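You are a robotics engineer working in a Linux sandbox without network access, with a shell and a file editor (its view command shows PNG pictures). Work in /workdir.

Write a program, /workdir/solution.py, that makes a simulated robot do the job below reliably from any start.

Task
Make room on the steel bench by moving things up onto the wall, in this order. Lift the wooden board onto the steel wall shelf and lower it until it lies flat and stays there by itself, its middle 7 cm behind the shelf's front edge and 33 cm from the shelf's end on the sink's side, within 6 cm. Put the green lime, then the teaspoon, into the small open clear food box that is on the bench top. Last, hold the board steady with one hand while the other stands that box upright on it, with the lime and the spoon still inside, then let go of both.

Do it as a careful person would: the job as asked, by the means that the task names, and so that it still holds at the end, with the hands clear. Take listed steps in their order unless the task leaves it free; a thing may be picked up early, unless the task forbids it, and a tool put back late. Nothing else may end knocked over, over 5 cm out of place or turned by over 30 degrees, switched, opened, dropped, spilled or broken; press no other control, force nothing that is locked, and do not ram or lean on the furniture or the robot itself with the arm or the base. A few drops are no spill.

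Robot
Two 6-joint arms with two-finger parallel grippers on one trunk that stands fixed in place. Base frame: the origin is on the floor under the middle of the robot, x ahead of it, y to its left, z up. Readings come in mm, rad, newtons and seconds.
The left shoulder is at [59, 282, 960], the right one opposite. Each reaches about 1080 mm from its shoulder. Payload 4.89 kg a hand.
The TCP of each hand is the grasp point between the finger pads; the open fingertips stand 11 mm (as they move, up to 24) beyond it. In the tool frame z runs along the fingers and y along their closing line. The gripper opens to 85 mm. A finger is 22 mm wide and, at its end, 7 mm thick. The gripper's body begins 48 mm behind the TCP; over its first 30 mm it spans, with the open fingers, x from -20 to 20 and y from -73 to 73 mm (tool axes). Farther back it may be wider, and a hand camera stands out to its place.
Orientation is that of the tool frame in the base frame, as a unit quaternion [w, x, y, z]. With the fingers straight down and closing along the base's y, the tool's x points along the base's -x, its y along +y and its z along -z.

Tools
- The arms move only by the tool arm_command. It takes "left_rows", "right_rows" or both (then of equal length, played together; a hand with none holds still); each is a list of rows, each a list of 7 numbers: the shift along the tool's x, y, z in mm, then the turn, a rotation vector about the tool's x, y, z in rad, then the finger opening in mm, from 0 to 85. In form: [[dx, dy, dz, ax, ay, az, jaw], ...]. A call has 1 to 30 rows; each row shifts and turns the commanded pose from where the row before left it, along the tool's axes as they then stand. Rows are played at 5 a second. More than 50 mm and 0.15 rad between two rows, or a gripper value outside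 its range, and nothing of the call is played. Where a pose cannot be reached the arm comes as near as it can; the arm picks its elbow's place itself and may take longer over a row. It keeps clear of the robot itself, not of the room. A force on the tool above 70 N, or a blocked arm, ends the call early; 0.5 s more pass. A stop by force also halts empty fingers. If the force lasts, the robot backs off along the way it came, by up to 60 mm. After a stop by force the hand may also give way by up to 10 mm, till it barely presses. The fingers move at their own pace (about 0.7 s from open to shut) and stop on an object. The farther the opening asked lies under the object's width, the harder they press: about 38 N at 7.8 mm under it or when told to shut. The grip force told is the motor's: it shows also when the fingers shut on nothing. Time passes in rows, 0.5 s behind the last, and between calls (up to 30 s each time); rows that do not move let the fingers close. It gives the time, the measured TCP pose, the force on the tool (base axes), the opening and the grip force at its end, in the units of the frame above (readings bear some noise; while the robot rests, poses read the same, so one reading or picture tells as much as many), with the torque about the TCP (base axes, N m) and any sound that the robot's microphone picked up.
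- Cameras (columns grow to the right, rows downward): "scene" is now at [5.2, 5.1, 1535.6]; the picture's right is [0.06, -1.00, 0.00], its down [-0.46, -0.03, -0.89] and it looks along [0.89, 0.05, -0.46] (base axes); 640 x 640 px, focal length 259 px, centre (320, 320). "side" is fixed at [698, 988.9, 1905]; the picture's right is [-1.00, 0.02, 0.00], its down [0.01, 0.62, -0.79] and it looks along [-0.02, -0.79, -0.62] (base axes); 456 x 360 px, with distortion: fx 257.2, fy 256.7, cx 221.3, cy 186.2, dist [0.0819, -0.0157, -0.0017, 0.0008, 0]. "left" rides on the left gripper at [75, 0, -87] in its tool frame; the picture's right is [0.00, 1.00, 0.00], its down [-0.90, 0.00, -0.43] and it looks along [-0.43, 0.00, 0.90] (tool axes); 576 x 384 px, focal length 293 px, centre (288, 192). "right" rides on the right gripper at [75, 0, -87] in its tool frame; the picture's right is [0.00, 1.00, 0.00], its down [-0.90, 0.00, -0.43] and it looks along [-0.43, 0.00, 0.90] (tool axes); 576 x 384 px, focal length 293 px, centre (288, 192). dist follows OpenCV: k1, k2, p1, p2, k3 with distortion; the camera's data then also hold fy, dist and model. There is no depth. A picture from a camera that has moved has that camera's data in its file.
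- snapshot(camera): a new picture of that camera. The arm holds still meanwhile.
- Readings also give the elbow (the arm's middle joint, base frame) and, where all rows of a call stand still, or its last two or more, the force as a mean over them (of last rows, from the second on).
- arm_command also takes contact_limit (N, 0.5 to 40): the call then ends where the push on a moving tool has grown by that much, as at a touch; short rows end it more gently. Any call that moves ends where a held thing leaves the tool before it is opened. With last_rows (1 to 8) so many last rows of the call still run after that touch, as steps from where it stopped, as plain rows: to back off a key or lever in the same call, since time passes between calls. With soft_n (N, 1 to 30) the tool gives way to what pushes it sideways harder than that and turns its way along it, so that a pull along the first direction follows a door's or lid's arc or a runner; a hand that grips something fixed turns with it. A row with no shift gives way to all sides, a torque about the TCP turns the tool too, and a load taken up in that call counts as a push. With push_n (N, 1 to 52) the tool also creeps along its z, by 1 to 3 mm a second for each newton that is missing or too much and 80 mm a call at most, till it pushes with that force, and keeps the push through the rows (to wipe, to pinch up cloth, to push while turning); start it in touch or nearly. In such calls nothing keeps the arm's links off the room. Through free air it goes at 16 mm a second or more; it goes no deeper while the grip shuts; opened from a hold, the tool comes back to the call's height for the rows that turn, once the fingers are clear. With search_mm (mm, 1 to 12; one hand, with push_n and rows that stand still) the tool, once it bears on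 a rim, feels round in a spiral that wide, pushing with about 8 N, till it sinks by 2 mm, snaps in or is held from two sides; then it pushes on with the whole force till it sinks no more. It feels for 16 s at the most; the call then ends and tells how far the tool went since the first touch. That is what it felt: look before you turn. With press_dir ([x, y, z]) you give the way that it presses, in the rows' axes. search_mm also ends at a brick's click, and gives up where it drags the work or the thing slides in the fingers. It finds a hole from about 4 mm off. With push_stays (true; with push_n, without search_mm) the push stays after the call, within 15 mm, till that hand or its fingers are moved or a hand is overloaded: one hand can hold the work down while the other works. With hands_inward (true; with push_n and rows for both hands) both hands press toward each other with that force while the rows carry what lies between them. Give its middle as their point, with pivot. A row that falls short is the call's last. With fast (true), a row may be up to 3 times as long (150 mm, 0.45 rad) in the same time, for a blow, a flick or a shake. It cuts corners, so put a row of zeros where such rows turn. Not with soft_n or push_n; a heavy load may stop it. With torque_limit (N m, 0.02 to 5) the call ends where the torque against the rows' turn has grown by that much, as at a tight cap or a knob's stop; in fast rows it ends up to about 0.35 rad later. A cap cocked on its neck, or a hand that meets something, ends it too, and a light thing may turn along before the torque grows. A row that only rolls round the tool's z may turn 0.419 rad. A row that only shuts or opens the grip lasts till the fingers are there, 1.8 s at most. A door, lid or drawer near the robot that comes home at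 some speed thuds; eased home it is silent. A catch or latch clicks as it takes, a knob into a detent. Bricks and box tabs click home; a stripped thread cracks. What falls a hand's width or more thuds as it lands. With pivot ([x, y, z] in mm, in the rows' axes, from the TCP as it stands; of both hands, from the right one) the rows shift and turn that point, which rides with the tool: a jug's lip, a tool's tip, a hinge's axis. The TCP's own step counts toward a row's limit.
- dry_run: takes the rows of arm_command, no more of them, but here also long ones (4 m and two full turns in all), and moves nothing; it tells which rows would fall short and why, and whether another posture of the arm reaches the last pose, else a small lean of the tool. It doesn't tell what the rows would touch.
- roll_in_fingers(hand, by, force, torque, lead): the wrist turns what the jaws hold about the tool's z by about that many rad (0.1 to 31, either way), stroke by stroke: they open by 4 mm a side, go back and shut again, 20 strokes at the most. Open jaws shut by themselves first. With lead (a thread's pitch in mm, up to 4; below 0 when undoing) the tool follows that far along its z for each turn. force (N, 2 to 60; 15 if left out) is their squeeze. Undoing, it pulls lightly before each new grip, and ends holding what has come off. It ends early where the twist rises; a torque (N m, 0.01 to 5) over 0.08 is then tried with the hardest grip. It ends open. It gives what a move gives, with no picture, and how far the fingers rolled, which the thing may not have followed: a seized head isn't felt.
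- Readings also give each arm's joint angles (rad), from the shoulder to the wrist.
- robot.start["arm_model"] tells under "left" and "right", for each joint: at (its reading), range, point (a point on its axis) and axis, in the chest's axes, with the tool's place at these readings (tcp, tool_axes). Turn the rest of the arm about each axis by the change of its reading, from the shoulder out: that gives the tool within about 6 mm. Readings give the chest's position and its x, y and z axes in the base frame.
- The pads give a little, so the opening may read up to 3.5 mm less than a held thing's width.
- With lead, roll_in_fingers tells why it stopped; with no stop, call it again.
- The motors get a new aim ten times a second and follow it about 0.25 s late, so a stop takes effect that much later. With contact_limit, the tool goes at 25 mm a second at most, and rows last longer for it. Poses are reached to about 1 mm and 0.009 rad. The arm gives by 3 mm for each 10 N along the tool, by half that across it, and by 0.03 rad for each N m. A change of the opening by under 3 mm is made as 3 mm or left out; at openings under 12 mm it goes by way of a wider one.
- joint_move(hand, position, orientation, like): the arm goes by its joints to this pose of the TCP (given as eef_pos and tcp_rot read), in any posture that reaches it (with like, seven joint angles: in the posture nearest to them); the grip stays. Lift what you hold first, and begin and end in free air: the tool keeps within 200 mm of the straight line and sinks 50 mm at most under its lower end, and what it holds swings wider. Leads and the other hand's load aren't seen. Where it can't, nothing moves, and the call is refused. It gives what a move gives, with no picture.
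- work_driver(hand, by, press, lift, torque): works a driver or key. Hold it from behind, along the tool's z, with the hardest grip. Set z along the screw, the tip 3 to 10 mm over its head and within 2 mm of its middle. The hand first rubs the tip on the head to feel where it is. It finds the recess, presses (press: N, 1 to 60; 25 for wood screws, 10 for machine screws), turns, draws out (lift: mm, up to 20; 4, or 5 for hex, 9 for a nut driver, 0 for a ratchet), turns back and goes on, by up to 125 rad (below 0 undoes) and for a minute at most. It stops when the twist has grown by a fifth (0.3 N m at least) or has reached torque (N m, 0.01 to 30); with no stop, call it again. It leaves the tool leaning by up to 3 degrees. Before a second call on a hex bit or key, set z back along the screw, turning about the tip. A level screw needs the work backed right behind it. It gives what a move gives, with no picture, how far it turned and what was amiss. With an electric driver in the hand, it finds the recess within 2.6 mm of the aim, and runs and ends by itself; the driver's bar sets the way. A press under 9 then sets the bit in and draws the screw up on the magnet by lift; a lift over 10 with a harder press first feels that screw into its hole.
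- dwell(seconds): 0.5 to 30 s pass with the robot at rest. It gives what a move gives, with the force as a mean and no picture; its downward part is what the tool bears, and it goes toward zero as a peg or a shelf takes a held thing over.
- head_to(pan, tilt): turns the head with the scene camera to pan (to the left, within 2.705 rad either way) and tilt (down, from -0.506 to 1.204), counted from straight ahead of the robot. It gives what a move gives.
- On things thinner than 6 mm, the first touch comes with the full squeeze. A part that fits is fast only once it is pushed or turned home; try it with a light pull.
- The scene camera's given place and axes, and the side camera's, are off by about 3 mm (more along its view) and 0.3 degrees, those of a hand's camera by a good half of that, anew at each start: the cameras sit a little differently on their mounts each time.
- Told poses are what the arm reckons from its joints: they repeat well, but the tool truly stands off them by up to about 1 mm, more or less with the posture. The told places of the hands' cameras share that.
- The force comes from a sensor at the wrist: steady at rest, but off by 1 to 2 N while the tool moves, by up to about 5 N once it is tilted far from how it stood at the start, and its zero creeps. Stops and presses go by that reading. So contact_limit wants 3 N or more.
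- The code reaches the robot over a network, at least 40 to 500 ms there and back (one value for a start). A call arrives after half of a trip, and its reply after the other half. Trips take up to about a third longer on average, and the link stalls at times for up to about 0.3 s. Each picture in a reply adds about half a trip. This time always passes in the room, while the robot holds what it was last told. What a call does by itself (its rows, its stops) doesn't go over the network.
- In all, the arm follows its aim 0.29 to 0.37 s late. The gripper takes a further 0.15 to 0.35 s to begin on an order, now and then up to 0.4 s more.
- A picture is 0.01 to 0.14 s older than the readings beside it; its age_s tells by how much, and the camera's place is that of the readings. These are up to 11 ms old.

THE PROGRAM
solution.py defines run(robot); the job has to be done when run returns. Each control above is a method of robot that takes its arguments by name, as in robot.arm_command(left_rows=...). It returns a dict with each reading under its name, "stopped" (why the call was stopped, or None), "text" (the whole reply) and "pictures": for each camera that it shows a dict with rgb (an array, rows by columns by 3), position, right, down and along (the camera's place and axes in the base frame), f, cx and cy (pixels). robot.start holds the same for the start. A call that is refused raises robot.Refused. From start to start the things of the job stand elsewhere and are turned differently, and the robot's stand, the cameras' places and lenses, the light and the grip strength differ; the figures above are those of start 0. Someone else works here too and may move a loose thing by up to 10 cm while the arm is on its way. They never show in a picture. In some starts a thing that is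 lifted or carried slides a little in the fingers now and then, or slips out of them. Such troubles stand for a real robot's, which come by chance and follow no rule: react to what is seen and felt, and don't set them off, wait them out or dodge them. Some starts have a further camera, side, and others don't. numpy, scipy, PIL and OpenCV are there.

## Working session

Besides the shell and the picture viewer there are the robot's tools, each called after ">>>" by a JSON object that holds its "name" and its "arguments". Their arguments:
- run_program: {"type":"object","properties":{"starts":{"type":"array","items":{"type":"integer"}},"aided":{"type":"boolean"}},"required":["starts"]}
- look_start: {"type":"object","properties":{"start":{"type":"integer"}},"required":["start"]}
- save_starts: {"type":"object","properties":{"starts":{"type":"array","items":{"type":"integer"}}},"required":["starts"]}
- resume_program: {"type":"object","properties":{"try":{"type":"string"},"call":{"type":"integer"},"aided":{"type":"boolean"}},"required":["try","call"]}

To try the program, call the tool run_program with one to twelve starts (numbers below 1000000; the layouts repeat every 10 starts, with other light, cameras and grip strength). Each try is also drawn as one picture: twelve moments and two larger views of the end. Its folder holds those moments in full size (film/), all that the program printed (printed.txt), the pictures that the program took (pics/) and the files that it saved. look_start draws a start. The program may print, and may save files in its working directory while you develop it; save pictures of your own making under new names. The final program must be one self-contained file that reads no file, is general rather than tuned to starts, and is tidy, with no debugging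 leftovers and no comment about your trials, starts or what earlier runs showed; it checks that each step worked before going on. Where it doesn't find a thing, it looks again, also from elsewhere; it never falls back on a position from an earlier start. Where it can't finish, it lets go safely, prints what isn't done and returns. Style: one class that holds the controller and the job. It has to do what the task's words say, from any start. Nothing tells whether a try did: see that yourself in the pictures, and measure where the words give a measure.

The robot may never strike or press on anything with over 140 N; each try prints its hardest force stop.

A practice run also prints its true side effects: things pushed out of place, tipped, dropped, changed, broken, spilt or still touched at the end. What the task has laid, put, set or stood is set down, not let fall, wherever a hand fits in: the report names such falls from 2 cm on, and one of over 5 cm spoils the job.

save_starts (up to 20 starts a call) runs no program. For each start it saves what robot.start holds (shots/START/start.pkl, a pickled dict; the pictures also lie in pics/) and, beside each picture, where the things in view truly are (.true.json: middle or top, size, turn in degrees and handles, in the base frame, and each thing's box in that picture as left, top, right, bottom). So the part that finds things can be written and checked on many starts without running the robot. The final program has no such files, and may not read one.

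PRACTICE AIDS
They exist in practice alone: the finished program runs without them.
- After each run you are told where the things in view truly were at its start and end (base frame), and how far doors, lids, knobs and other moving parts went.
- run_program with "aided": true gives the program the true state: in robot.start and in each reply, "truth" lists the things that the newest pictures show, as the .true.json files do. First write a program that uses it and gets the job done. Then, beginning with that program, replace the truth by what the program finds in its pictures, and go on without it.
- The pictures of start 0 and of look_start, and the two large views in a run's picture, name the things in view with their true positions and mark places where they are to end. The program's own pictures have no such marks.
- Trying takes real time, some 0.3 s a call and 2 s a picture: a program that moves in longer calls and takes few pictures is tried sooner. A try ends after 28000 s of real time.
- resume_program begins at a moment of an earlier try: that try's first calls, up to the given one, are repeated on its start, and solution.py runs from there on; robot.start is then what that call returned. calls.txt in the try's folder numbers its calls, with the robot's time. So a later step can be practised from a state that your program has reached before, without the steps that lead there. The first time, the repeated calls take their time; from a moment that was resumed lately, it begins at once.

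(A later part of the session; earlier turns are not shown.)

```bash
cd /workdir; cat src/d_look.py
```

```text
    # ------------------------------------------------------------ looking

    def snap(self, camera):
        picture = self.robot.snapshot(camera=camera)["pictures"][camera]
        arms = [arm_balls(hand, self.joints(hand), np.clip(self.width(hand), 0, OPEN)) for hand in HANDS]
        return analysed(picture, np.vstack(arms))

    def head_view(self, place):
        x, y, z = place[:3, 3] - HEAD
        self.reading = self.robot.head_to(pan=np.arctan2(y, x), tilt=np.clip(np.arctan2(-z, np.hypot(x, y)), -0.4, 1.1))
        return [self.snap("scene")]

    def hand_view(self, place, distance, lean=0.38, yaw=0.0):
        """A list with a picture of a place, looking down toward yaw by about lean; empty if no hand gets there."""
        turned, leaning, farther, roll = choices(np.arange(-1.25, 1.3, 0.25), np.arange(-0.6, 0.5, 0.15),
                                                 (0.8, 1, 1.2, 1.4), np.pi * np.array([0, -0.5, 0.5, 1]))
        poses = shift(*place[:3, 3]) @ turn(2, yaw + turned) @ turn(1, -lean - leaning) @ DOWN \
            @ shift(z=-farther * distance) @ turn(2, roll) @ inv(SIGHT)
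        costs = 80 * (lean * np.abs(turned) + np.abs(leaning) + np.abs(farther - 1)) + 30 * (roll != 0)
        totals = np.array([costs + self.strain({hand: joints_for(hand, poses)}, OPEN) + 500 * (hand in self.held)
                           - 0.05 * SIDE[hand] * poses[:, 1, 3] for hand in HANDS])
        which, best = np.unravel_index(totals.argmin(), totals.shape)
        if totals[which, best] > 250:
            return []
        hand = HANDS[which]
        self.rest(OTHER[hand])
        self.set_jaw(hand, OPEN)
        try:
            self.travel(hand, joints_for(hand, poses[best]))
        except RuntimeError:
            return []
        return [self.snap(hand)]

    def close_views(self, place):
        """Two pictures of a place from above, or from as high as a hand gets on the shelf."""
        lean = 0.3 if place[2, 3] < self.shelf[2, 3] - 40 else 0.7
        aim, toward = shift(z=25) @ place, RANDOM.uniform(-0.3, 0.3)
        return [picture for yaw in (-0.5, 0.5) for picture in self.hand_view(aim, 270, lean, toward + yaw)]

    def sweep(self, x=-170, distance=390, lean=0.38):
        """Pictures from above, all along the bench at this depth from its middle."""
        return [picture for y in np.linspace(-500, 500, 5)
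                for picture in self.hand_view(self.bench @ shift(x, y), distance, lean)]

    def furnish(self):
        """Set the blocks that stand for the wall, the bench, and the shelf with its brackets and its load."""
        corner, (depth, length) = carried(inv(self.bench), self.shelf[None, :3, 3])[0], SHELF
        self.blocks = [((BENCH[0] / 2 - 10, -ROOM, -ROOM), (ROOM, ROOM, ROOM)),
                       ((-BENCH[0] / 2, -ROOM, -ROOM), (ROOM, ROOM, 0)),
                       corner + ((-4, 0, -SHELF_LIP), (depth, length, 0)),
                       corner + ((0.4 * depth, 0, -0.6 * depth), (depth, length, 0)),
                       corner + ((20, GOAL[1] + 290, 0), (depth, length, 130))]

    def find_furniture(self):
        """Find the board, the bench under it and the shelf over that with the head; gives the picture."""
        for y, z in ((0, 1150), (-150, 1200), (150, 1200), (0, 1050)):
            pictures = self.head_view(shift(700, y, z))
            board, sure = best_fit("board", pictures, shift(700, 0, 900), 150)
            bench, clear = best_match("bench", pictures, shift(150) @ shift(*board[:3, 3]), (200, 450),
                                      np.linspace(-0.2, 0.2, 51), 4)
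            shelf = find_shelf(pictures[0], bench) if sure > SURE["board"] and clear > SURE["bench"] else None
            if shelf is not None:
                self.bench, self.shelf = bench, shelf
                self.place["board"] = self.aligned("board", board)
                return pictures
        raise RuntimeError("the board, the bench or the shelf isn't to be seen")

    def survey(self):
        """Find the furniture, the things of the job and whatever else stands on the bench."""
        self.rest(*HANDS)
        head = self.find_furniture()
        self.furnish()
        self.blocks += [((-60, -ROOM, -ROOM), (ROOM, ROOM, self.shelf[2, 3] - self.bench[2, 3])),
                        ((40 - BENCH[0] / 2, -ROOM, -ROOM), (ROOM, ROOM, 90))]  # where unmapped things may stand
        hand = self.touch_board(self.place["board"])
        self.glide(hand, shift(z=HOVER) @ self.aim[hand])
        pictures = self.sweep()
        for y, yaw in ((450, -1.0), (450, -0.5), (400, 0), (350, 0.6), (50, 0.3), (-50, -0.4), (-400, 0.3), (-500, -0.3)):
            pictures += self.hand_view(self.bench @ shift(50, y, 170), 450, 1.13, yaw)

        board, sure = best_fit("board", head + pictures, self.place["board"], 0.5)
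        middle = carried(inv(self.bench), carried(self.shelf, [(0, SHELF[1] / 2, 0)]))[0, 1]
        guess = self.bench @ shift(0, middle, board[2, 3] - self.bench[2, 3])
        bench, clear = best_match("bench", pictures, guess, (30, 110), np.linspace(-0.024, 0.024, 13), 2.5)
        shelf = find_shelf(head[0], bench)
        if sure < SURE["board"] or clear < SURE["bench"] or shelf is None:
            raise RuntimeError("the hands' pictures don't bear out what the head saw")
        self.place["board"], self.bench, self.shelf = self.aligned("board", board), bench, shelf
        self.clutter = map_clutter(head + pictures, self.bench, self.place) - 40
        self.furnish()
        pictures += head + self.sweep(80, 320, 0.15)  # with the rough map the hands can venture under the shelf
        for name in ("box", "lime", "spoon"):
            self.locate(name, pictures)
        self.clutter = map_clutter(pictures, self.bench, self.place)
        self.surveyed = True

    def aligned(self, name, pose):
        """Of a thing's two poses that look alike, the one that faces as it last did; the board faces the wall."""
        last = self.bench if name == "board" else self.place.get(name, pose)
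        return pose @ turn(2, np.pi) if name != "spoon" and pose[:3, 0] @ last[:3, 0] < 0 else pose

    def bare(self, points):
        """Whether points lie over the bench's top, and beside the board and the box as far as they are on it."""
        flats = [(self.bench, BENCH - 20, -1)]
        flats += [(pose, SIZES[name][:2] + 10, 1) for name, pose in self.place.items()
                  if name in ("board", "box") and not self.on_shelf(name)]
        return np.all([side * block_distance(carried(inv(pose), points)[..., :2], -size / 2, size / 2) > 0
                       for pose, size, side in flats], 0)

    def find(self, name, pictures, near=None):
        """A thing's pose, if the pictures show it: level with and close to near, or else anywhere on the bench."""
        around, half = (self.bench @ shift(-40), BENCH / 2 - (40, 0)) if near is None else (near, (120, 120))
        if not pictures:
            return None
        if name == "box":
            pose, score = best_match(name, pictures, around @ shift(z=BOX[2]), half, np.arange(0, np.pi, 0.07), 2.5)
            pose = pose @ shift(z=-BOX[2])
        elif name == "spoon":
            middle = shift(z=SPOON[2] / 2)
            pose, score = best_match(name, pictures, around @ middle, half, np.arange(0, 2 * np.pi, 0.07), 2.5, self.bare)
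            pose = pose @ inv(middle)
        else:
            pose, score = best_fit(name, pictures, around, 2)
        return self.aligned(name, pose) if score > SURE[name] else None

    def see(self, name, pictures, near=None):
        """Take a thing's place from the pictures; tells whether they show it."""
        pose = self.find(name, pictures, near)
        if pose is not None:
            self.place[name] = pose
        return pose is not None

    def still_there(self, name, hand):
        """Whether a last look from a hand close by finds a thing at its place. The board is too large for it alone."""
        pictures = [self.snap(hand)] + (self.head_view(self.place[name]) if name == "board" else [])
        pose = self.find(name, pictures, self.place[name])
        return pose is not None and alike(name, pose, self.place[name])

    def has_moved(self, name):
        """Find a thing anew; tells whether it lies elsewhere than thought."""
        expected = self.place[name]
        self.locate(name)
        return not alike(name, expected, self.place[name])

    def locate(self, name, pictures=()):
        """Find a thing: in these pictures, else from above its last place, else anywhere on the bench."""
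        if self.see(name, pictures):
            return
        last = self.place.get(name)
        for near in [] if last is None else [last, self.board_goal()] if name == "board" else [last]:
            if self.see(name, self.close_views(near), near):
                return
        for x in (-170, 20, -230):
            if self.see(name, self.sweep(x) + self.head_view(self.bench)):
                return
        raise RuntimeError(f"the {name} isn't to be seen")

    def see_inside(self, names):
        """Look into the box: note which of these things are in it, and find the others on the bench."""
        missing = list(names)
        for _ in range(2):
            pictures = self.close_views(self.place["box"])
            if not self.see("box", pictures, self.place["box"]) and not self.on_shelf("box"):
                self.locate("box")
                continue
            box = self.place["box"]
            for name in missing[:]:
                pose, score = spoon_in(box, pictures) if name == "spoon" else best_fit(name, pictures, shift(z=4) @ box, 2)
                least = SURE[name + " inside"] * (0.65 if name in self.contents else 1)
                if score > least and outside_rim((inv(box) @ pose)[:3, 3]) < -8:
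                    self.contents[name] = inv(box) @ pose
                    self.place.pop(name, None)
                    missing.remove(name)
            if not missing:
                return
        for name in missing:
            self.contents.pop(name, None)
            self.locate(name)

    def take_stock(self):
        """Find all things of the job anew."""
        self.locate("board")
        self.see_inside(("lime", "spoon"))
```

```bash
cd /workdir; cat src/e_job.py; cat dev/aided.py
```

```text
    # ------------------------------------------------------------ taking and leaving

    def close(self, hand, name):
        """Shut the fingers on a thing; on the lime only step by step, as a full squeeze would bruise it."""
        for opening in np.arange(53.0, WIDTHS[name][0], -3.5) if name == "lime" else [0.0]:
            self.set_jaw(hand, opening)
            if self.squeeze(hand) > GENTLE:
                break
        self.origin.setdefault(name, self.place[name])
        self.held[hand] = name, inv(self.place[name]) @ self.aim[hand]
        self.check_hold(name)

    def holds(self, hand):
        least, most = WIDTHS[self.held[hand][0]]
        return least < self.width(hand) < most and self.squeeze(hand) > 2

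    def check_hold(self, name):
        for hand in self.holders(name):
            if not self.holds(hand):
                raise RuntimeError(f"the {hand} hand doesn't hold the {name}")

    def release(self, hand):
        """Open the fingers and draw them clear of what they held."""
        name, _ = self.held.pop(hand)
        if not self.holders(name):
            del self.origin[name]
        self.set_jaw(hand, LOOSE[name])
        self.withdraw(hand, name)

    def withdraw(self, hand, name):
        start = self.aim[hand]
        ways = np.array([start @ BEHIND] if name == "board" else
                        [shift(z=35) @ start, shift(z=40) @ start @ BEHIND, start @ BEHIND, ABOVE @ start])
        strain = self.strain({hand: joints_for(hand, ways, self.flipped(hand))}, self.jaw[hand], name)
        self.glide(hand, ways[np.argmin(strain - 10 * np.arange(len(ways)))], 20)

    def rest(self, *hands):
        for hand in hands:
            if hand not in self.held:
                self.travel(hand, REST)

    def visit(self, hand, poses, flipped, jaw, name=None):
        """The strain of coming down to these tool poses."""
        return sum(self.strain({hand: joints_for(hand, step @ poses, flipped)}, jaw, name)
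                   for step in (np.eye(4), shift(z=40)))

    def varied(self, costs):
        """Costs that are the more left to chance the more has gone wrong, so that a failed plan isn't repeated."""
        return costs + RANDOM.uniform(0, min(12 * self.mishaps, 50), len(costs))

    def plan(self, name, grips, grip_costs, goals, goal_costs, hands=HANDS):
        """The cost, hand, wrist posture, grip and goal of the easiest way to move a thing."""
        best = (np.inf, None, None, None, None)
        for hand, flipped in itertools.product(hands, (False, True)):
            poses = self.place[name] @ grips
            taking = self.varied(grip_costs) + 25 * flipped + self.visit(hand, poses, flipped, SPREAD[name])
            taking += self.strain({hand: joints_for(hand, ABOVE @ poses, flipped)}, SPREAD[name])
            start, end = joints_for(hand, poses, flipped), joints_for(hand, goals[:, None] @ grips, flipped)
            turning = 4 * (end[..., 5] - start[:, 5]) ** 2
            least = taking + goal_costs[:, None] + np.where(usable(end), np.nan_to_num(turning), np.inf)
            for batch in np.array_split(np.argsort(least, None), 1 + least.size // 400):
                goal, grip = np.unravel_index(batch, least.shape)
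                if not least[goal[0], grip[0]] < 0.8 * best[0]:
                    break
                total = least[goal, grip] + self.visit(hand, goals[goal] @ grips[grip], flipped, LOOSE[name], name)
                k = total.argmin()
                if total[k] < best[0]:
                    best = total[k], hand, flipped, grips[grip[k]], goals[goal[k]]
        return best

    def take(self, name, planner):
        """Pick a thing up as the planner says, planning anew when it turns out to lie elsewhere."""
        confirmed = False
        for _ in range(4):
            cost, hand, flipped, grip, goal = planner()
            if not np.isfinite(cost):
                raise RuntimeError(f"no hand can take the {name} where it has to go")
            self.rest(OTHER[hand])
            self.set_jaw(hand, SPREAD[name])
            expected = self.place[name]
            self.reach(hand, ABOVE @ expected @ grip, flipped)
            stops = CLOSE_ABOVE @ expected @ grip, shift(z=6 * (name == "spoon")) @ expected @ grip
            if all(self.glide(hand, stop, 10, contact_limit=6) and (confirmed or self.still_there(name, hand))
                   for stop in stops):
                break
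            self.glide(hand, ABOVE @ expected @ grip)
            confirmed = not self.has_moved(name)
        else:
            raise RuntimeError(f"the fingers didn't get round the {name}")
        if name == "spoon":
            self.feel_bench(hand)
        self.close(hand, name)
        self.shove(name, shift(z=25) @ self.place[name], 8)
        self.check_hold(name)
        return hand, goal

    def feel_bench(self, hand):
        """Lower the open fingers until they are just over the bench."""
        free = self.force(hand)[2]
        self.glide(hand, shift(z=-14) @ self.aim[hand], 1.2, contact_limit=3)
        pressed = max(self.force(hand)[2] - free, 0)
        self.glide(hand, shift(z=1.5 + 0.1 * pressed) @ self.aim[hand])

    def carry_over(self, name, goal, height):
        self.carry(name, shift(z=height) @ goal, sorted((state_of(self.place[name])[4], state_of(goal)[4])))
        self.check_hold(name)

    def lower(self, name, goal, reserve):
        """Lower a held thing to its goal, and by the reserve farther, until it bears."""
        if self.shove(name, shift(z=8) @ goal, 8, contact_limit=6):
            self.shove(name, shift(z=-reserve) @ goal, 2, contact_limit=3)
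        if self.place[name][2, 3] > goal[2, 3] + 16:
            raise RuntimeError(f"the {name} met something on its way down")
        self.place[name] = goal

    def set_down(self, name, goal):
        """Carry a held thing to its goal on the bench or the board, and lower it until it bears."""
        self.carry_over(name, goal, 25)
        self.lower(name, goal, 12 if name == "box" else 2)

    def let_go(self):
        """After a mishap: put what is still held back where it came from, and free the hands."""
        for name in sorted(self.origin, key=lambda name: name == "board"):
            origin = self.origin[name]
            try:
                if any(map(self.holds, self.holders(name))) and mismatch(origin, self.place[name], 100) > 5:
                    self.lay_board_back(origin) if name == "board" else self.set_down(name, origin)
            except RuntimeError:
                self.shove(name, shift(z=origin[2, 3] - self.place[name][2, 3]) @ self.place[name], 8, contact_limit=6)
            for hand in self.holders(name):
                self.release(hand)
            self.place[name] = origin

    # ------------------------------------------------------------ the board

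    def board_goal(self):
        return self.shelf @ shift(*GOAL)

    def board_within(self, distance):
        return self.shelf is not None and apart(self.place["board"], self.board_goal())[0] < distance

    def plan_pinch(self, hand, grips, costs, stops, partner=None):
        """The cost, grip and wrist posture that suit all these poses of the board, beside the partner's joint angles."""
        poses = stops[:, None] @ grips
        poses = np.concatenate([poses, poses[[0, -1]] @ BEHIND])
        totals = []
        for flipped in (False, True):
            joints = {hand: joints_for(hand, poses, flipped)}
            if partner is not None:
                joints[OTHER[hand]] = np.broadcast_to(partner[[*range(len(stops)), 0, -1], None], joints[hand].shape)
            totals.append(self.varied(costs) + 25 * flipped + self.strain(joints, SPREAD["board"], "board").sum(0))
        flipped, best = np.unravel_index(np.argmin(totals), (2, len(grips)))
        return totals[flipped][best], grips[best], bool(flipped)

    def pinch(self, hand, cost, grip, flipped):
        """Take the board by an edge; unless the other hand has it, after a last look from close by."""
        if not np.isfinite(cost):
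            raise RuntimeError(f"the {hand} hand can't get at the board")
        for confirmed in (bool(self.holders("board")), True):
            self.rest(OTHER[hand])
            self.set_jaw(hand, SPREAD["board"])
            pose = self.place["board"] @ grip
            self.reach(hand, pose @ BEHIND, flipped)
            self.glide(hand, pose, 12, contact_limit=10)
            arrived = apart(self.aim[hand], pose)[0] < 10
            if arrived and (confirmed or self.still_there("board", hand)):
                break
            self.withdraw(hand, "board")
            if not arrived or self.has_moved("board"):
                raise RuntimeError("the fingers didn't find the board where it was")
        self.close(hand, "board")

    def landing(self):
        """The board's poses in front of the shelf, and with its far end on the shelf."""
        edge = self.board_goal() @ shift(-GOAL[0])
        return edge @ shift(-BOARD[0] / 2 - 35, 0, 35), edge @ shift(-55)

    def plan_lift(self, board):
        """The right hand's pinch on the board's front edge, and the left hand's on its side."""
        stops = np.array([board, tipped(board, 0.1), tipped(board, TIP), *self.landing(), self.board_goal()])
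        front = _, grip, flipped = self.plan_pinch("right", *front_grips(), stops)
        return front, self.plan_pinch("left", *side_grips(25), stops[2:5], joints_for("right", stops[2:5] @ grip, flipped))

    def liftable(self, board):
        return all(np.isfinite(cost) for cost, _, _ in self.plan_lift(board))

    def touch_board(self, goal):
        """Set the fingertips of a hand that could follow it to a goal on the board, which tells its true height."""
        cost, hand, flipped, hover, _ = self.plan("board", *hovers(), goal[None], np.zeros(1))
        if not np.isfinite(cost):
            raise RuntimeError("no hand gets to the board's middle")
        self.rest(OTHER[hand])
        self.set_jaw(hand, SPREAD["board"])
        touch = shift(z=-HOVER) @ self.place["board"] @ hover
        self.reach(hand, shift(z=HOVER) @ touch, flipped)
        if not self.glide(hand, shift(z=20) @ touch, 10, contact_limit=6) \
                or self.glide(hand, shift(z=-22) @ touch, 2, contact_limit=4):
            self.glide(hand, ABOVE @ self.aim[hand])
            raise RuntimeError("the fingertips didn't find the board where it was")
        self.place["board"] = shift(z=self.aim[hand][2, 3] - touch[2, 3]) @ self.place["board"]
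        return hand

    def drag_board(self):
        """Drag the board by the fingertips to where it stands out over the bench's edge and both hands can get at it."""
        y = state_of(inv(self.bench) @ self.place["board"])[1] + np.array([0, 30, -30, 60, -60, 90, -90, 120, -120])
        spots = self.bench @ shift(BOARD[0] / 2 - BENCH[0] / 2 - OVERHANG, y)
        gaps = np.stack(self.surroundings(carried(spots, thing_balls("board")), "board")[len(self.blocks):], -1)
        goal = next((spot for spot in spots[gaps.min(-1) > 5] if self.liftable(spot) and self.liftable(shift(y=-8) @ spot)),
                    None)
        if goal is None:
            raise RuntimeError("there is no place from which the board could be lifted")
        hand = self.touch_board(goal)
        self.glide(hand, goal @ inv(self.place["board"]) @ self.aim[hand], 5, push_n=25)
        self.glide(hand, ABOVE @ self.aim[hand])
        self.place["board"] = goal
        self.locate("board")

    def lift_board(self):
        """One hand tips the board up so that the other can get under its side; both lift it to the shelf."""
        front, side = self.plan_lift(self.place["board"])
        self.pinch("right", *front)
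        flat, (before, resting) = self.place["board"], self.landing()
        if not self.move_held("board", lambda part: tipped(flat, TIP * part), 14):
            raise RuntimeError("the board could not be tipped up")
        self.check_hold("board")
        self.pinch("left", *side)
        self.shove("board", CLEAR @ self.place["board"], 10)
        self.check_hold("board")
        self.carry("board", before, (-TIP, 0.3))
        self.check_hold("board")
        if not self.shove("board", shift(z=30) @ resting, 20):
            raise RuntimeError("the board didn't get over the shelf")
        self.shove("board", shift(z=-18) @ resting, 2, contact_limit=4)
        self.check_hold("board")
        self.release("left")
        self.slide_board()

    def slide_board(self):
        """With the board's far end on the shelf, slide it to its goal and lower its front edge until it lies flat."""
        goal = self.board_goal()
        for _ in range(3):
            if self.shove("board", tipped(goal, 12 / BOARD[0]), 15):
                break
        if not self.shove("board", tipped(goal, -14 / BOARD[0]), 2, contact_limit=4):
            self.shelf[2, 3] = (self.place["board"] @ shift(-BOARD[0] / 2))[2, 3]
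        self.place["board"] = self.board_goal()
        self.release("right")

    def lay_board_back(self, flat):
        """Undo the lifting and the tipping of the board."""
        angle = np.clip(-state_of(self.place["board"])[4], 0, TIP)
        if mismatch(self.place["board"], tipped(flat, angle), 180) > 15:
            angle = TIP
            self.carry("board", CLEAR @ tipped(flat, TIP), (-TIP, 0.3))
        self.shove("board", tipped(flat, angle), 6)
        if len(self.holders("board")) == 2:
            self.release("left")
        self.move_held("board", lambda part: tipped(flat, angle * (1 - part)), 14)

    def shelve_board(self):
        """Lift the board to the shelf, and see that it has come to lie at its goal."""
        if not self.on_shelf("board"):
            if not self.liftable(self.place["board"]):
                return self.drag_board()
            self.lift_board()
            self.locate("board")
        if self.on_shelf("board") and not self.board_within(35):
            stops = np.array([self.place["board"], self.board_goal()])
            self.pinch("right", *self.plan_pinch("right", *front_grips(), stops))
            self.slide_board()
            self.locate("board")

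    # ------------------------------------------------------------ the lime, the spoon and the box

    def places_in_box(self, name):
        """Poses in which to let go of the lime or the spoon, and their costs."""
        if name == "lime":
            along, yaw, lift = choices((-24, -12, 12, 24), np.pi / 2 * np.array([-1.15, -1, -0.85, 0.85, 1, 1.15]),
                                       (0, 8))
            poses = shift(along, 0, 3 + lift) @ turn(2, yaw)
            away = np.sign(self.place["box"][:2, 0] @ (self.place["box"][:2, 3] - ARM_BASE[:2]))
            return self.place["box"] @ poses, 2 * (24 - away * along) + 2 * lift
        end, yaw, slope, along, across, height = choices(
            (0, np.pi), (-0.2, 0, 0.2), (0.25, 0.4, 0.55, 0.7), (45, 60), (-10, 0, 10), (4, 10, 16))
        poses = self.place["box"] @ turn(2, end) @ shift(along, across, height) @ turn(2, yaw) @ turn(1, slope) \
            @ shift(-SPOON[0] / 2, 0, -5)
        gaps = np.stack(self.surroundings(carried(poses, thing_balls("spoon")), "spoon"), -1)
        costs = 2 * (poses[:, 2, 3] - self.place["box"][2, 3]) + 4 * np.clip(6 - gaps[:, len(self.blocks):], 0, 6).sum(-1)
        costs[gaps.min(-1) < -1] = np.inf
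        few = np.argsort(costs)[:80]
        return poses[few], costs[few]

    def plan_put(self, name):
        return self.plan(name, *(lime_grips() if name == "lime" else spoon_grips()), *self.places_in_box(name))

    def put_in_box(self, name):
        self.ready_box([thing for thing in ("lime", "spoon") if thing not in self.contents])
        hand, goal = self.take(name, lambda: self.plan_put(name))
        self.carry_over(name, goal, BOX[2])
        if not self.still_there("box", hand):
            inside = inv(self.place["box"]) @ goal
            self.carry_over(name, self.origin[name], BOX[2])
            self.locate("box")
            self.rest(OTHER[hand])
            goal = self.place["box"] @ inside
            self.carry_over(name, goal, BOX[2])
        self.lower(name, goal, 0)
        self.release(hand)
        self.see_inside([*self.contents, name])
        if name not in self.contents:
            raise RuntimeError(f"the {name} isn't in the box")

    def plan_stand(self):
        x, y, yaw = choices((-85, -60, -35), (-40, -15), np.arange(-np.pi, np.pi, np.pi / 8))
        goals = self.place["board"] @ shift(x, y, BOARD[2]) @ turn(2, yaw)
        costs = 0.4 * np.abs(x + 35) + 0.2 * np.abs(y) + 10 * np.abs(np.sin(yaw))
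        return self.plan("box", *box_grips(), goals, costs, ["right"])

    def handy(self, box, things):
        """Whether these things can be put in, and the box then be lifted to the board, from this place."""
        kept, self.place["box"] = self.place["box"], box
        limit = 2 * EASY if self.contents else EASY
        easy = abs(box[1, 3]) < 130 + 100 * bool(self.contents) and self.plan_stand()[0] < limit \
            and all(self.plan_put(name)[0] < 2 * limit for name in things)
        self.place["box"] = kept
        return easy

    def ready_box(self, things):
        """Unless the box is handy for these things, stand it on a free part of the bench between the arms."""
        if self.on_shelf("box") or self.handy(self.place["box"], things):
            return
        x, y, yaw = choices(np.arange(-170, 40, 40), np.arange(-120, 121, 40), np.arange(-np.pi / 2, 1.5, np.pi / 6))
        spots = self.bench @ shift(x, y - self.bench[1, 3]) @ turn(2, yaw)
        gaps = np.stack(self.surroundings(carried(spots, thing_balls("box")), "box")[len(self.blocks):], -1)
        costs = 2 * np.clip(90 - gaps.min(-1), 0, None) + np.hypot(spots[:, 0, 3] - 520, spots[:, 1, 3]) / 2 \
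            + 30 * np.abs(yaw - 0.5)
        spot = next((spots[k] for k in np.argsort(costs)[:12] if self.handy(spots[k], things)), spots[costs.argmin()])
        if apart(spot, self.place["box"])[0] < 15 and self.contents:
            return
        goals = np.array([spot, spot @ turn(2, np.pi)])
        hand, goal = self.take("box", lambda: self.plan("box", *box_grips(), goals, np.zeros(2)))
        self.set_down("box", goal)
        self.release(hand)
        self.see_inside(self.contents)

    def stand_box(self):
        self.ready_box([])
        cost, _, flipped, grip, goal = self.plan_stand()
        if not np.isfinite(cost):
            raise RuntimeError("the box can't be lifted to the board from where it stands")
        partner = joints_for("right", np.array([self.place["box"], goal]) @ grip, flipped)
        self.pinch("left", *self.plan_pinch("left", *side_grips(-130), np.array([self.place["board"]] * 2), partner))
        _, goal = self.take("box", self.plan_stand)
        self.set_down("box", goal)
        self.check_hold("board")
        self.release("right")
        self.release("left")
        self.take_stock()

    # ------------------------------------------------------------ the job

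    def steps_left(self):
        """The steps that aren't known to be done, in their order: what each is to do, and how."""
        steps = (("look the bench over", self.survey, self.surveyed),
                 ("lay the board in its place on the shelf", self.shelve_board, self.board_within(52)),
                 ("put the lime into the box", partial(self.put_in_box, "lime"), "lime" in self.contents),
                 ("put the teaspoon into the box", partial(self.put_in_box, "spoon"), "spoon" in self.contents),
                 ("stand the box on the board", self.stand_box, self.on_shelf("box")))
        return [(words, step) for words, step, done in steps if not done]

    def run(self):
        in_doubt = False
        for _ in range(ROUNDS):
            try:
                if in_doubt:
                    self.let_go()
                    if self.surveyed:
                        self.take_stock()
                    in_doubt = False
                if not self.steps_left():
                    break
                self.steps_left()[0][1]()
            except (RuntimeError, self.robot.Refused) as mishap:
                print(f"Mishap: {mishap}.")
                self.mishaps, in_doubt = self.mishaps + 1, True
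        try:
            self.let_go()
            self.rest(*HANDS)
        except (RuntimeError, self.robot.Refused) as mishap:
            print(f"The arms are not back at rest: {mishap}.")
        left = [words for words, _ in self.steps_left()]
        print("Not done: " + "; ".join(left) + "." if left else "Not confirmed." if in_doubt else "Done.")


def run(robot):
    Job(robot).run()


# ======== dev only
import time as _time, traceback as _tb
_LOG = []
def log(*a):
    _LOG.append(' '.join(str(np.round(x, 2)) if isinstance(x, (np.ndarray, float)) else str(x) for x in a))
    open('log.txt', 'w').write('\n'.join(_LOG) + '\n')
np.set_printoptions(suppress=True, linewidth=200)
TRUE = {'board': 'wooden board', 'lime': 'lime', 'box': 'food box', 'spoon': 'teaspoon'}

class Traced(Job):
    def state(self, hand):
        r = self.reading
        return f"{hand} p{np.round(r[hand+'_eef_pos'])} q{self.joints(hand).round(2)} F{r[hand+'_wrist_force']} M{r[hand+'_moment']} w{r[hand+'_gripper_width']} g{r[hand+'_grasp_force']}"
    def play(self, ways, **o):
        ok = super().play(ways, **o)
        snd = [l for l in self.reading.get('text', '').split('\n') if 'sound' in l.lower() or 'hear' in l.lower()]
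        if not ok and not self.reading['stopped']: snd += [l[:200] for l in self.reading.get('text', '').split('\n') if 'short' in l]
        press = [l for l in self.reading.get('text', '').split('\n') if l.startswith('hardest press')]
        if press and press != getattr(self, 'press', None): self.press = press; snd += press
        log(f"   t{self.reading['clock']} n{max(map(len, ways.values()))} {'' if ok else 'SHORT'} {self.reading['stopped'] or ''} {snd or ''}", ' | '.join(self.state(h) for h in ways))
        return ok
    def plan(self, name, *a, **k):
        t = _time.process_time(); b = super().plan(name, *a, **k)
        log(' plan', name, float(b[0]), b[1], b[2], *(() if b[3] is None else ('grip', b[3][:3, 3], 'z', b[3][:3, 2], 'x', b[3][:3, 0], 'goal', state_of(b[4]))), 'cpu', _time.process_time() - t)
        return b
    def plan_pinch(self, hand, *a, **k):
        c, g, f = super().plan_pinch(hand, *a, **k); log(' pinch', hand, float(c), f, g[:3, 3], 'z', g[:3, 2], 'x', g[:3, 0]); return c, g, f
    def swing(self, hand, a, b):
        ok = super().swing(hand, a, b)
        if not ok: log(' SWING MISSED', a, b, self.joints(hand))
        return ok
def _traced(n):
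    f = getattr(Job, n)
    def g(self, *a, **k):
        log(n, *[x if isinstance(x, str) else state_of(x) for x in a if isinstance(x, str) or getattr(x, 'shape', 0) == (4, 4)])
        return f(self, *a, **k)
    setattr(Traced, n, g)
for _n in 'lift_board slide_board put_in_box ready_box stand_box release close carry lower take pinch feel_bench let_go take_stock locate see_inside drag_board touch_board make_room lay_board_back still_there'.split():
    if hasattr(Job, _n): _traced(_n)

def true_pose(name, pictures):
    t = next((p['truth'][TRUE[name]] for p in pictures[::-1] if TRUE[name] in p.get('truth', {})), None)
    if t is None: return None
    return posed([*t['centre'], np.radians(t['yaw'])]) @ shift(z=-SIZES[name][2] / 2)
def _err(name, pose, pictures):
    t = true_pose(name, pictures) if name in TRUE else None
    if t is None: return state_of(pose)[:4]
    d = state_of(pose) - state_of(t); d[3] = np.degrees(wrapped(d[3], 2 * np.pi if name == 'spoon' else np.pi))
    if name in ('box', 'spoon'): d[2] = 0
    return 'err ' + str(d[:4].round().astype(int))
_match, _fit, _spoon = best_match, best_fit, spoon_in
def best_match(name, pictures, *a):
    p, s = _match(name, pictures, *a)
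    if not _quiet: log(' match', name, len(pictures), float(s), _err(name, p, pictures))
    return p, s
def best_fit(name, pictures, *a):
    p, s = _fit(name, pictures, *a); log(' fit', name, len(pictures), float(s), _err(name, p, pictures)); return p, s
_quiet = []
def spoon_in(box, pictures):
    _quiet.append(1); p, s = _spoon(box, pictures); _quiet.clear(); log(' inside spoon', len(pictures), float(s), _err('spoon', p, pictures)); return p, s
_print = print
def print(*a, **k): log('PRINT', *a); _print(*a, **k)

class Recorded(Traced):
    """keeps every picture with its context, for work on the vision"""
    shots = []
    def snap(self, camera):
        r = self.robot.snapshot(camera=camera); keep = self.robot.snapshot; self.robot.snapshot = lambda camera: r
        try: p = super().snap(camera)
        finally: self.robot.snapshot = keep
        import inspect
        p.update(truth={t['name']: t for t in r.get('truth', [])}, camera=camera, by=[f.function for f in inspect.stack()[1:12] if f.function not in ('g', '<lambda>', '<listcomp>')], place=dict(self.place), held={h: v[0] for h, v in self.held.items()}, clock=self.reading['clock'], inside=list(self.contents),
                 arms={h: (self.joints(h), self.width(h)) for h in HANDS}, bench=self.bench)
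        self.shots.append({k: v for k, v in p.items() if k not in ('free', 'light', 'board', 'lime', 'plain')})
        log(' view', len(self.shots) - 1, camera, p['position'].round(), p['along'].round(2))
        return p
    def survey(self):
        super().survey(); log('surveyed bench', state_of(self.bench)[:4], 'shelf', state_of(self.shelf)[:3])
    def run(self):
        try: super().run()
        finally:
            import pickle; pickle.dump(self.shots, open('shots.pkl', 'wb'))

def run(robot):
    try: DEV(robot).run()
    except Exception:
        log(_tb.format_exc()); print(_tb.format_exc()[-150:])
```

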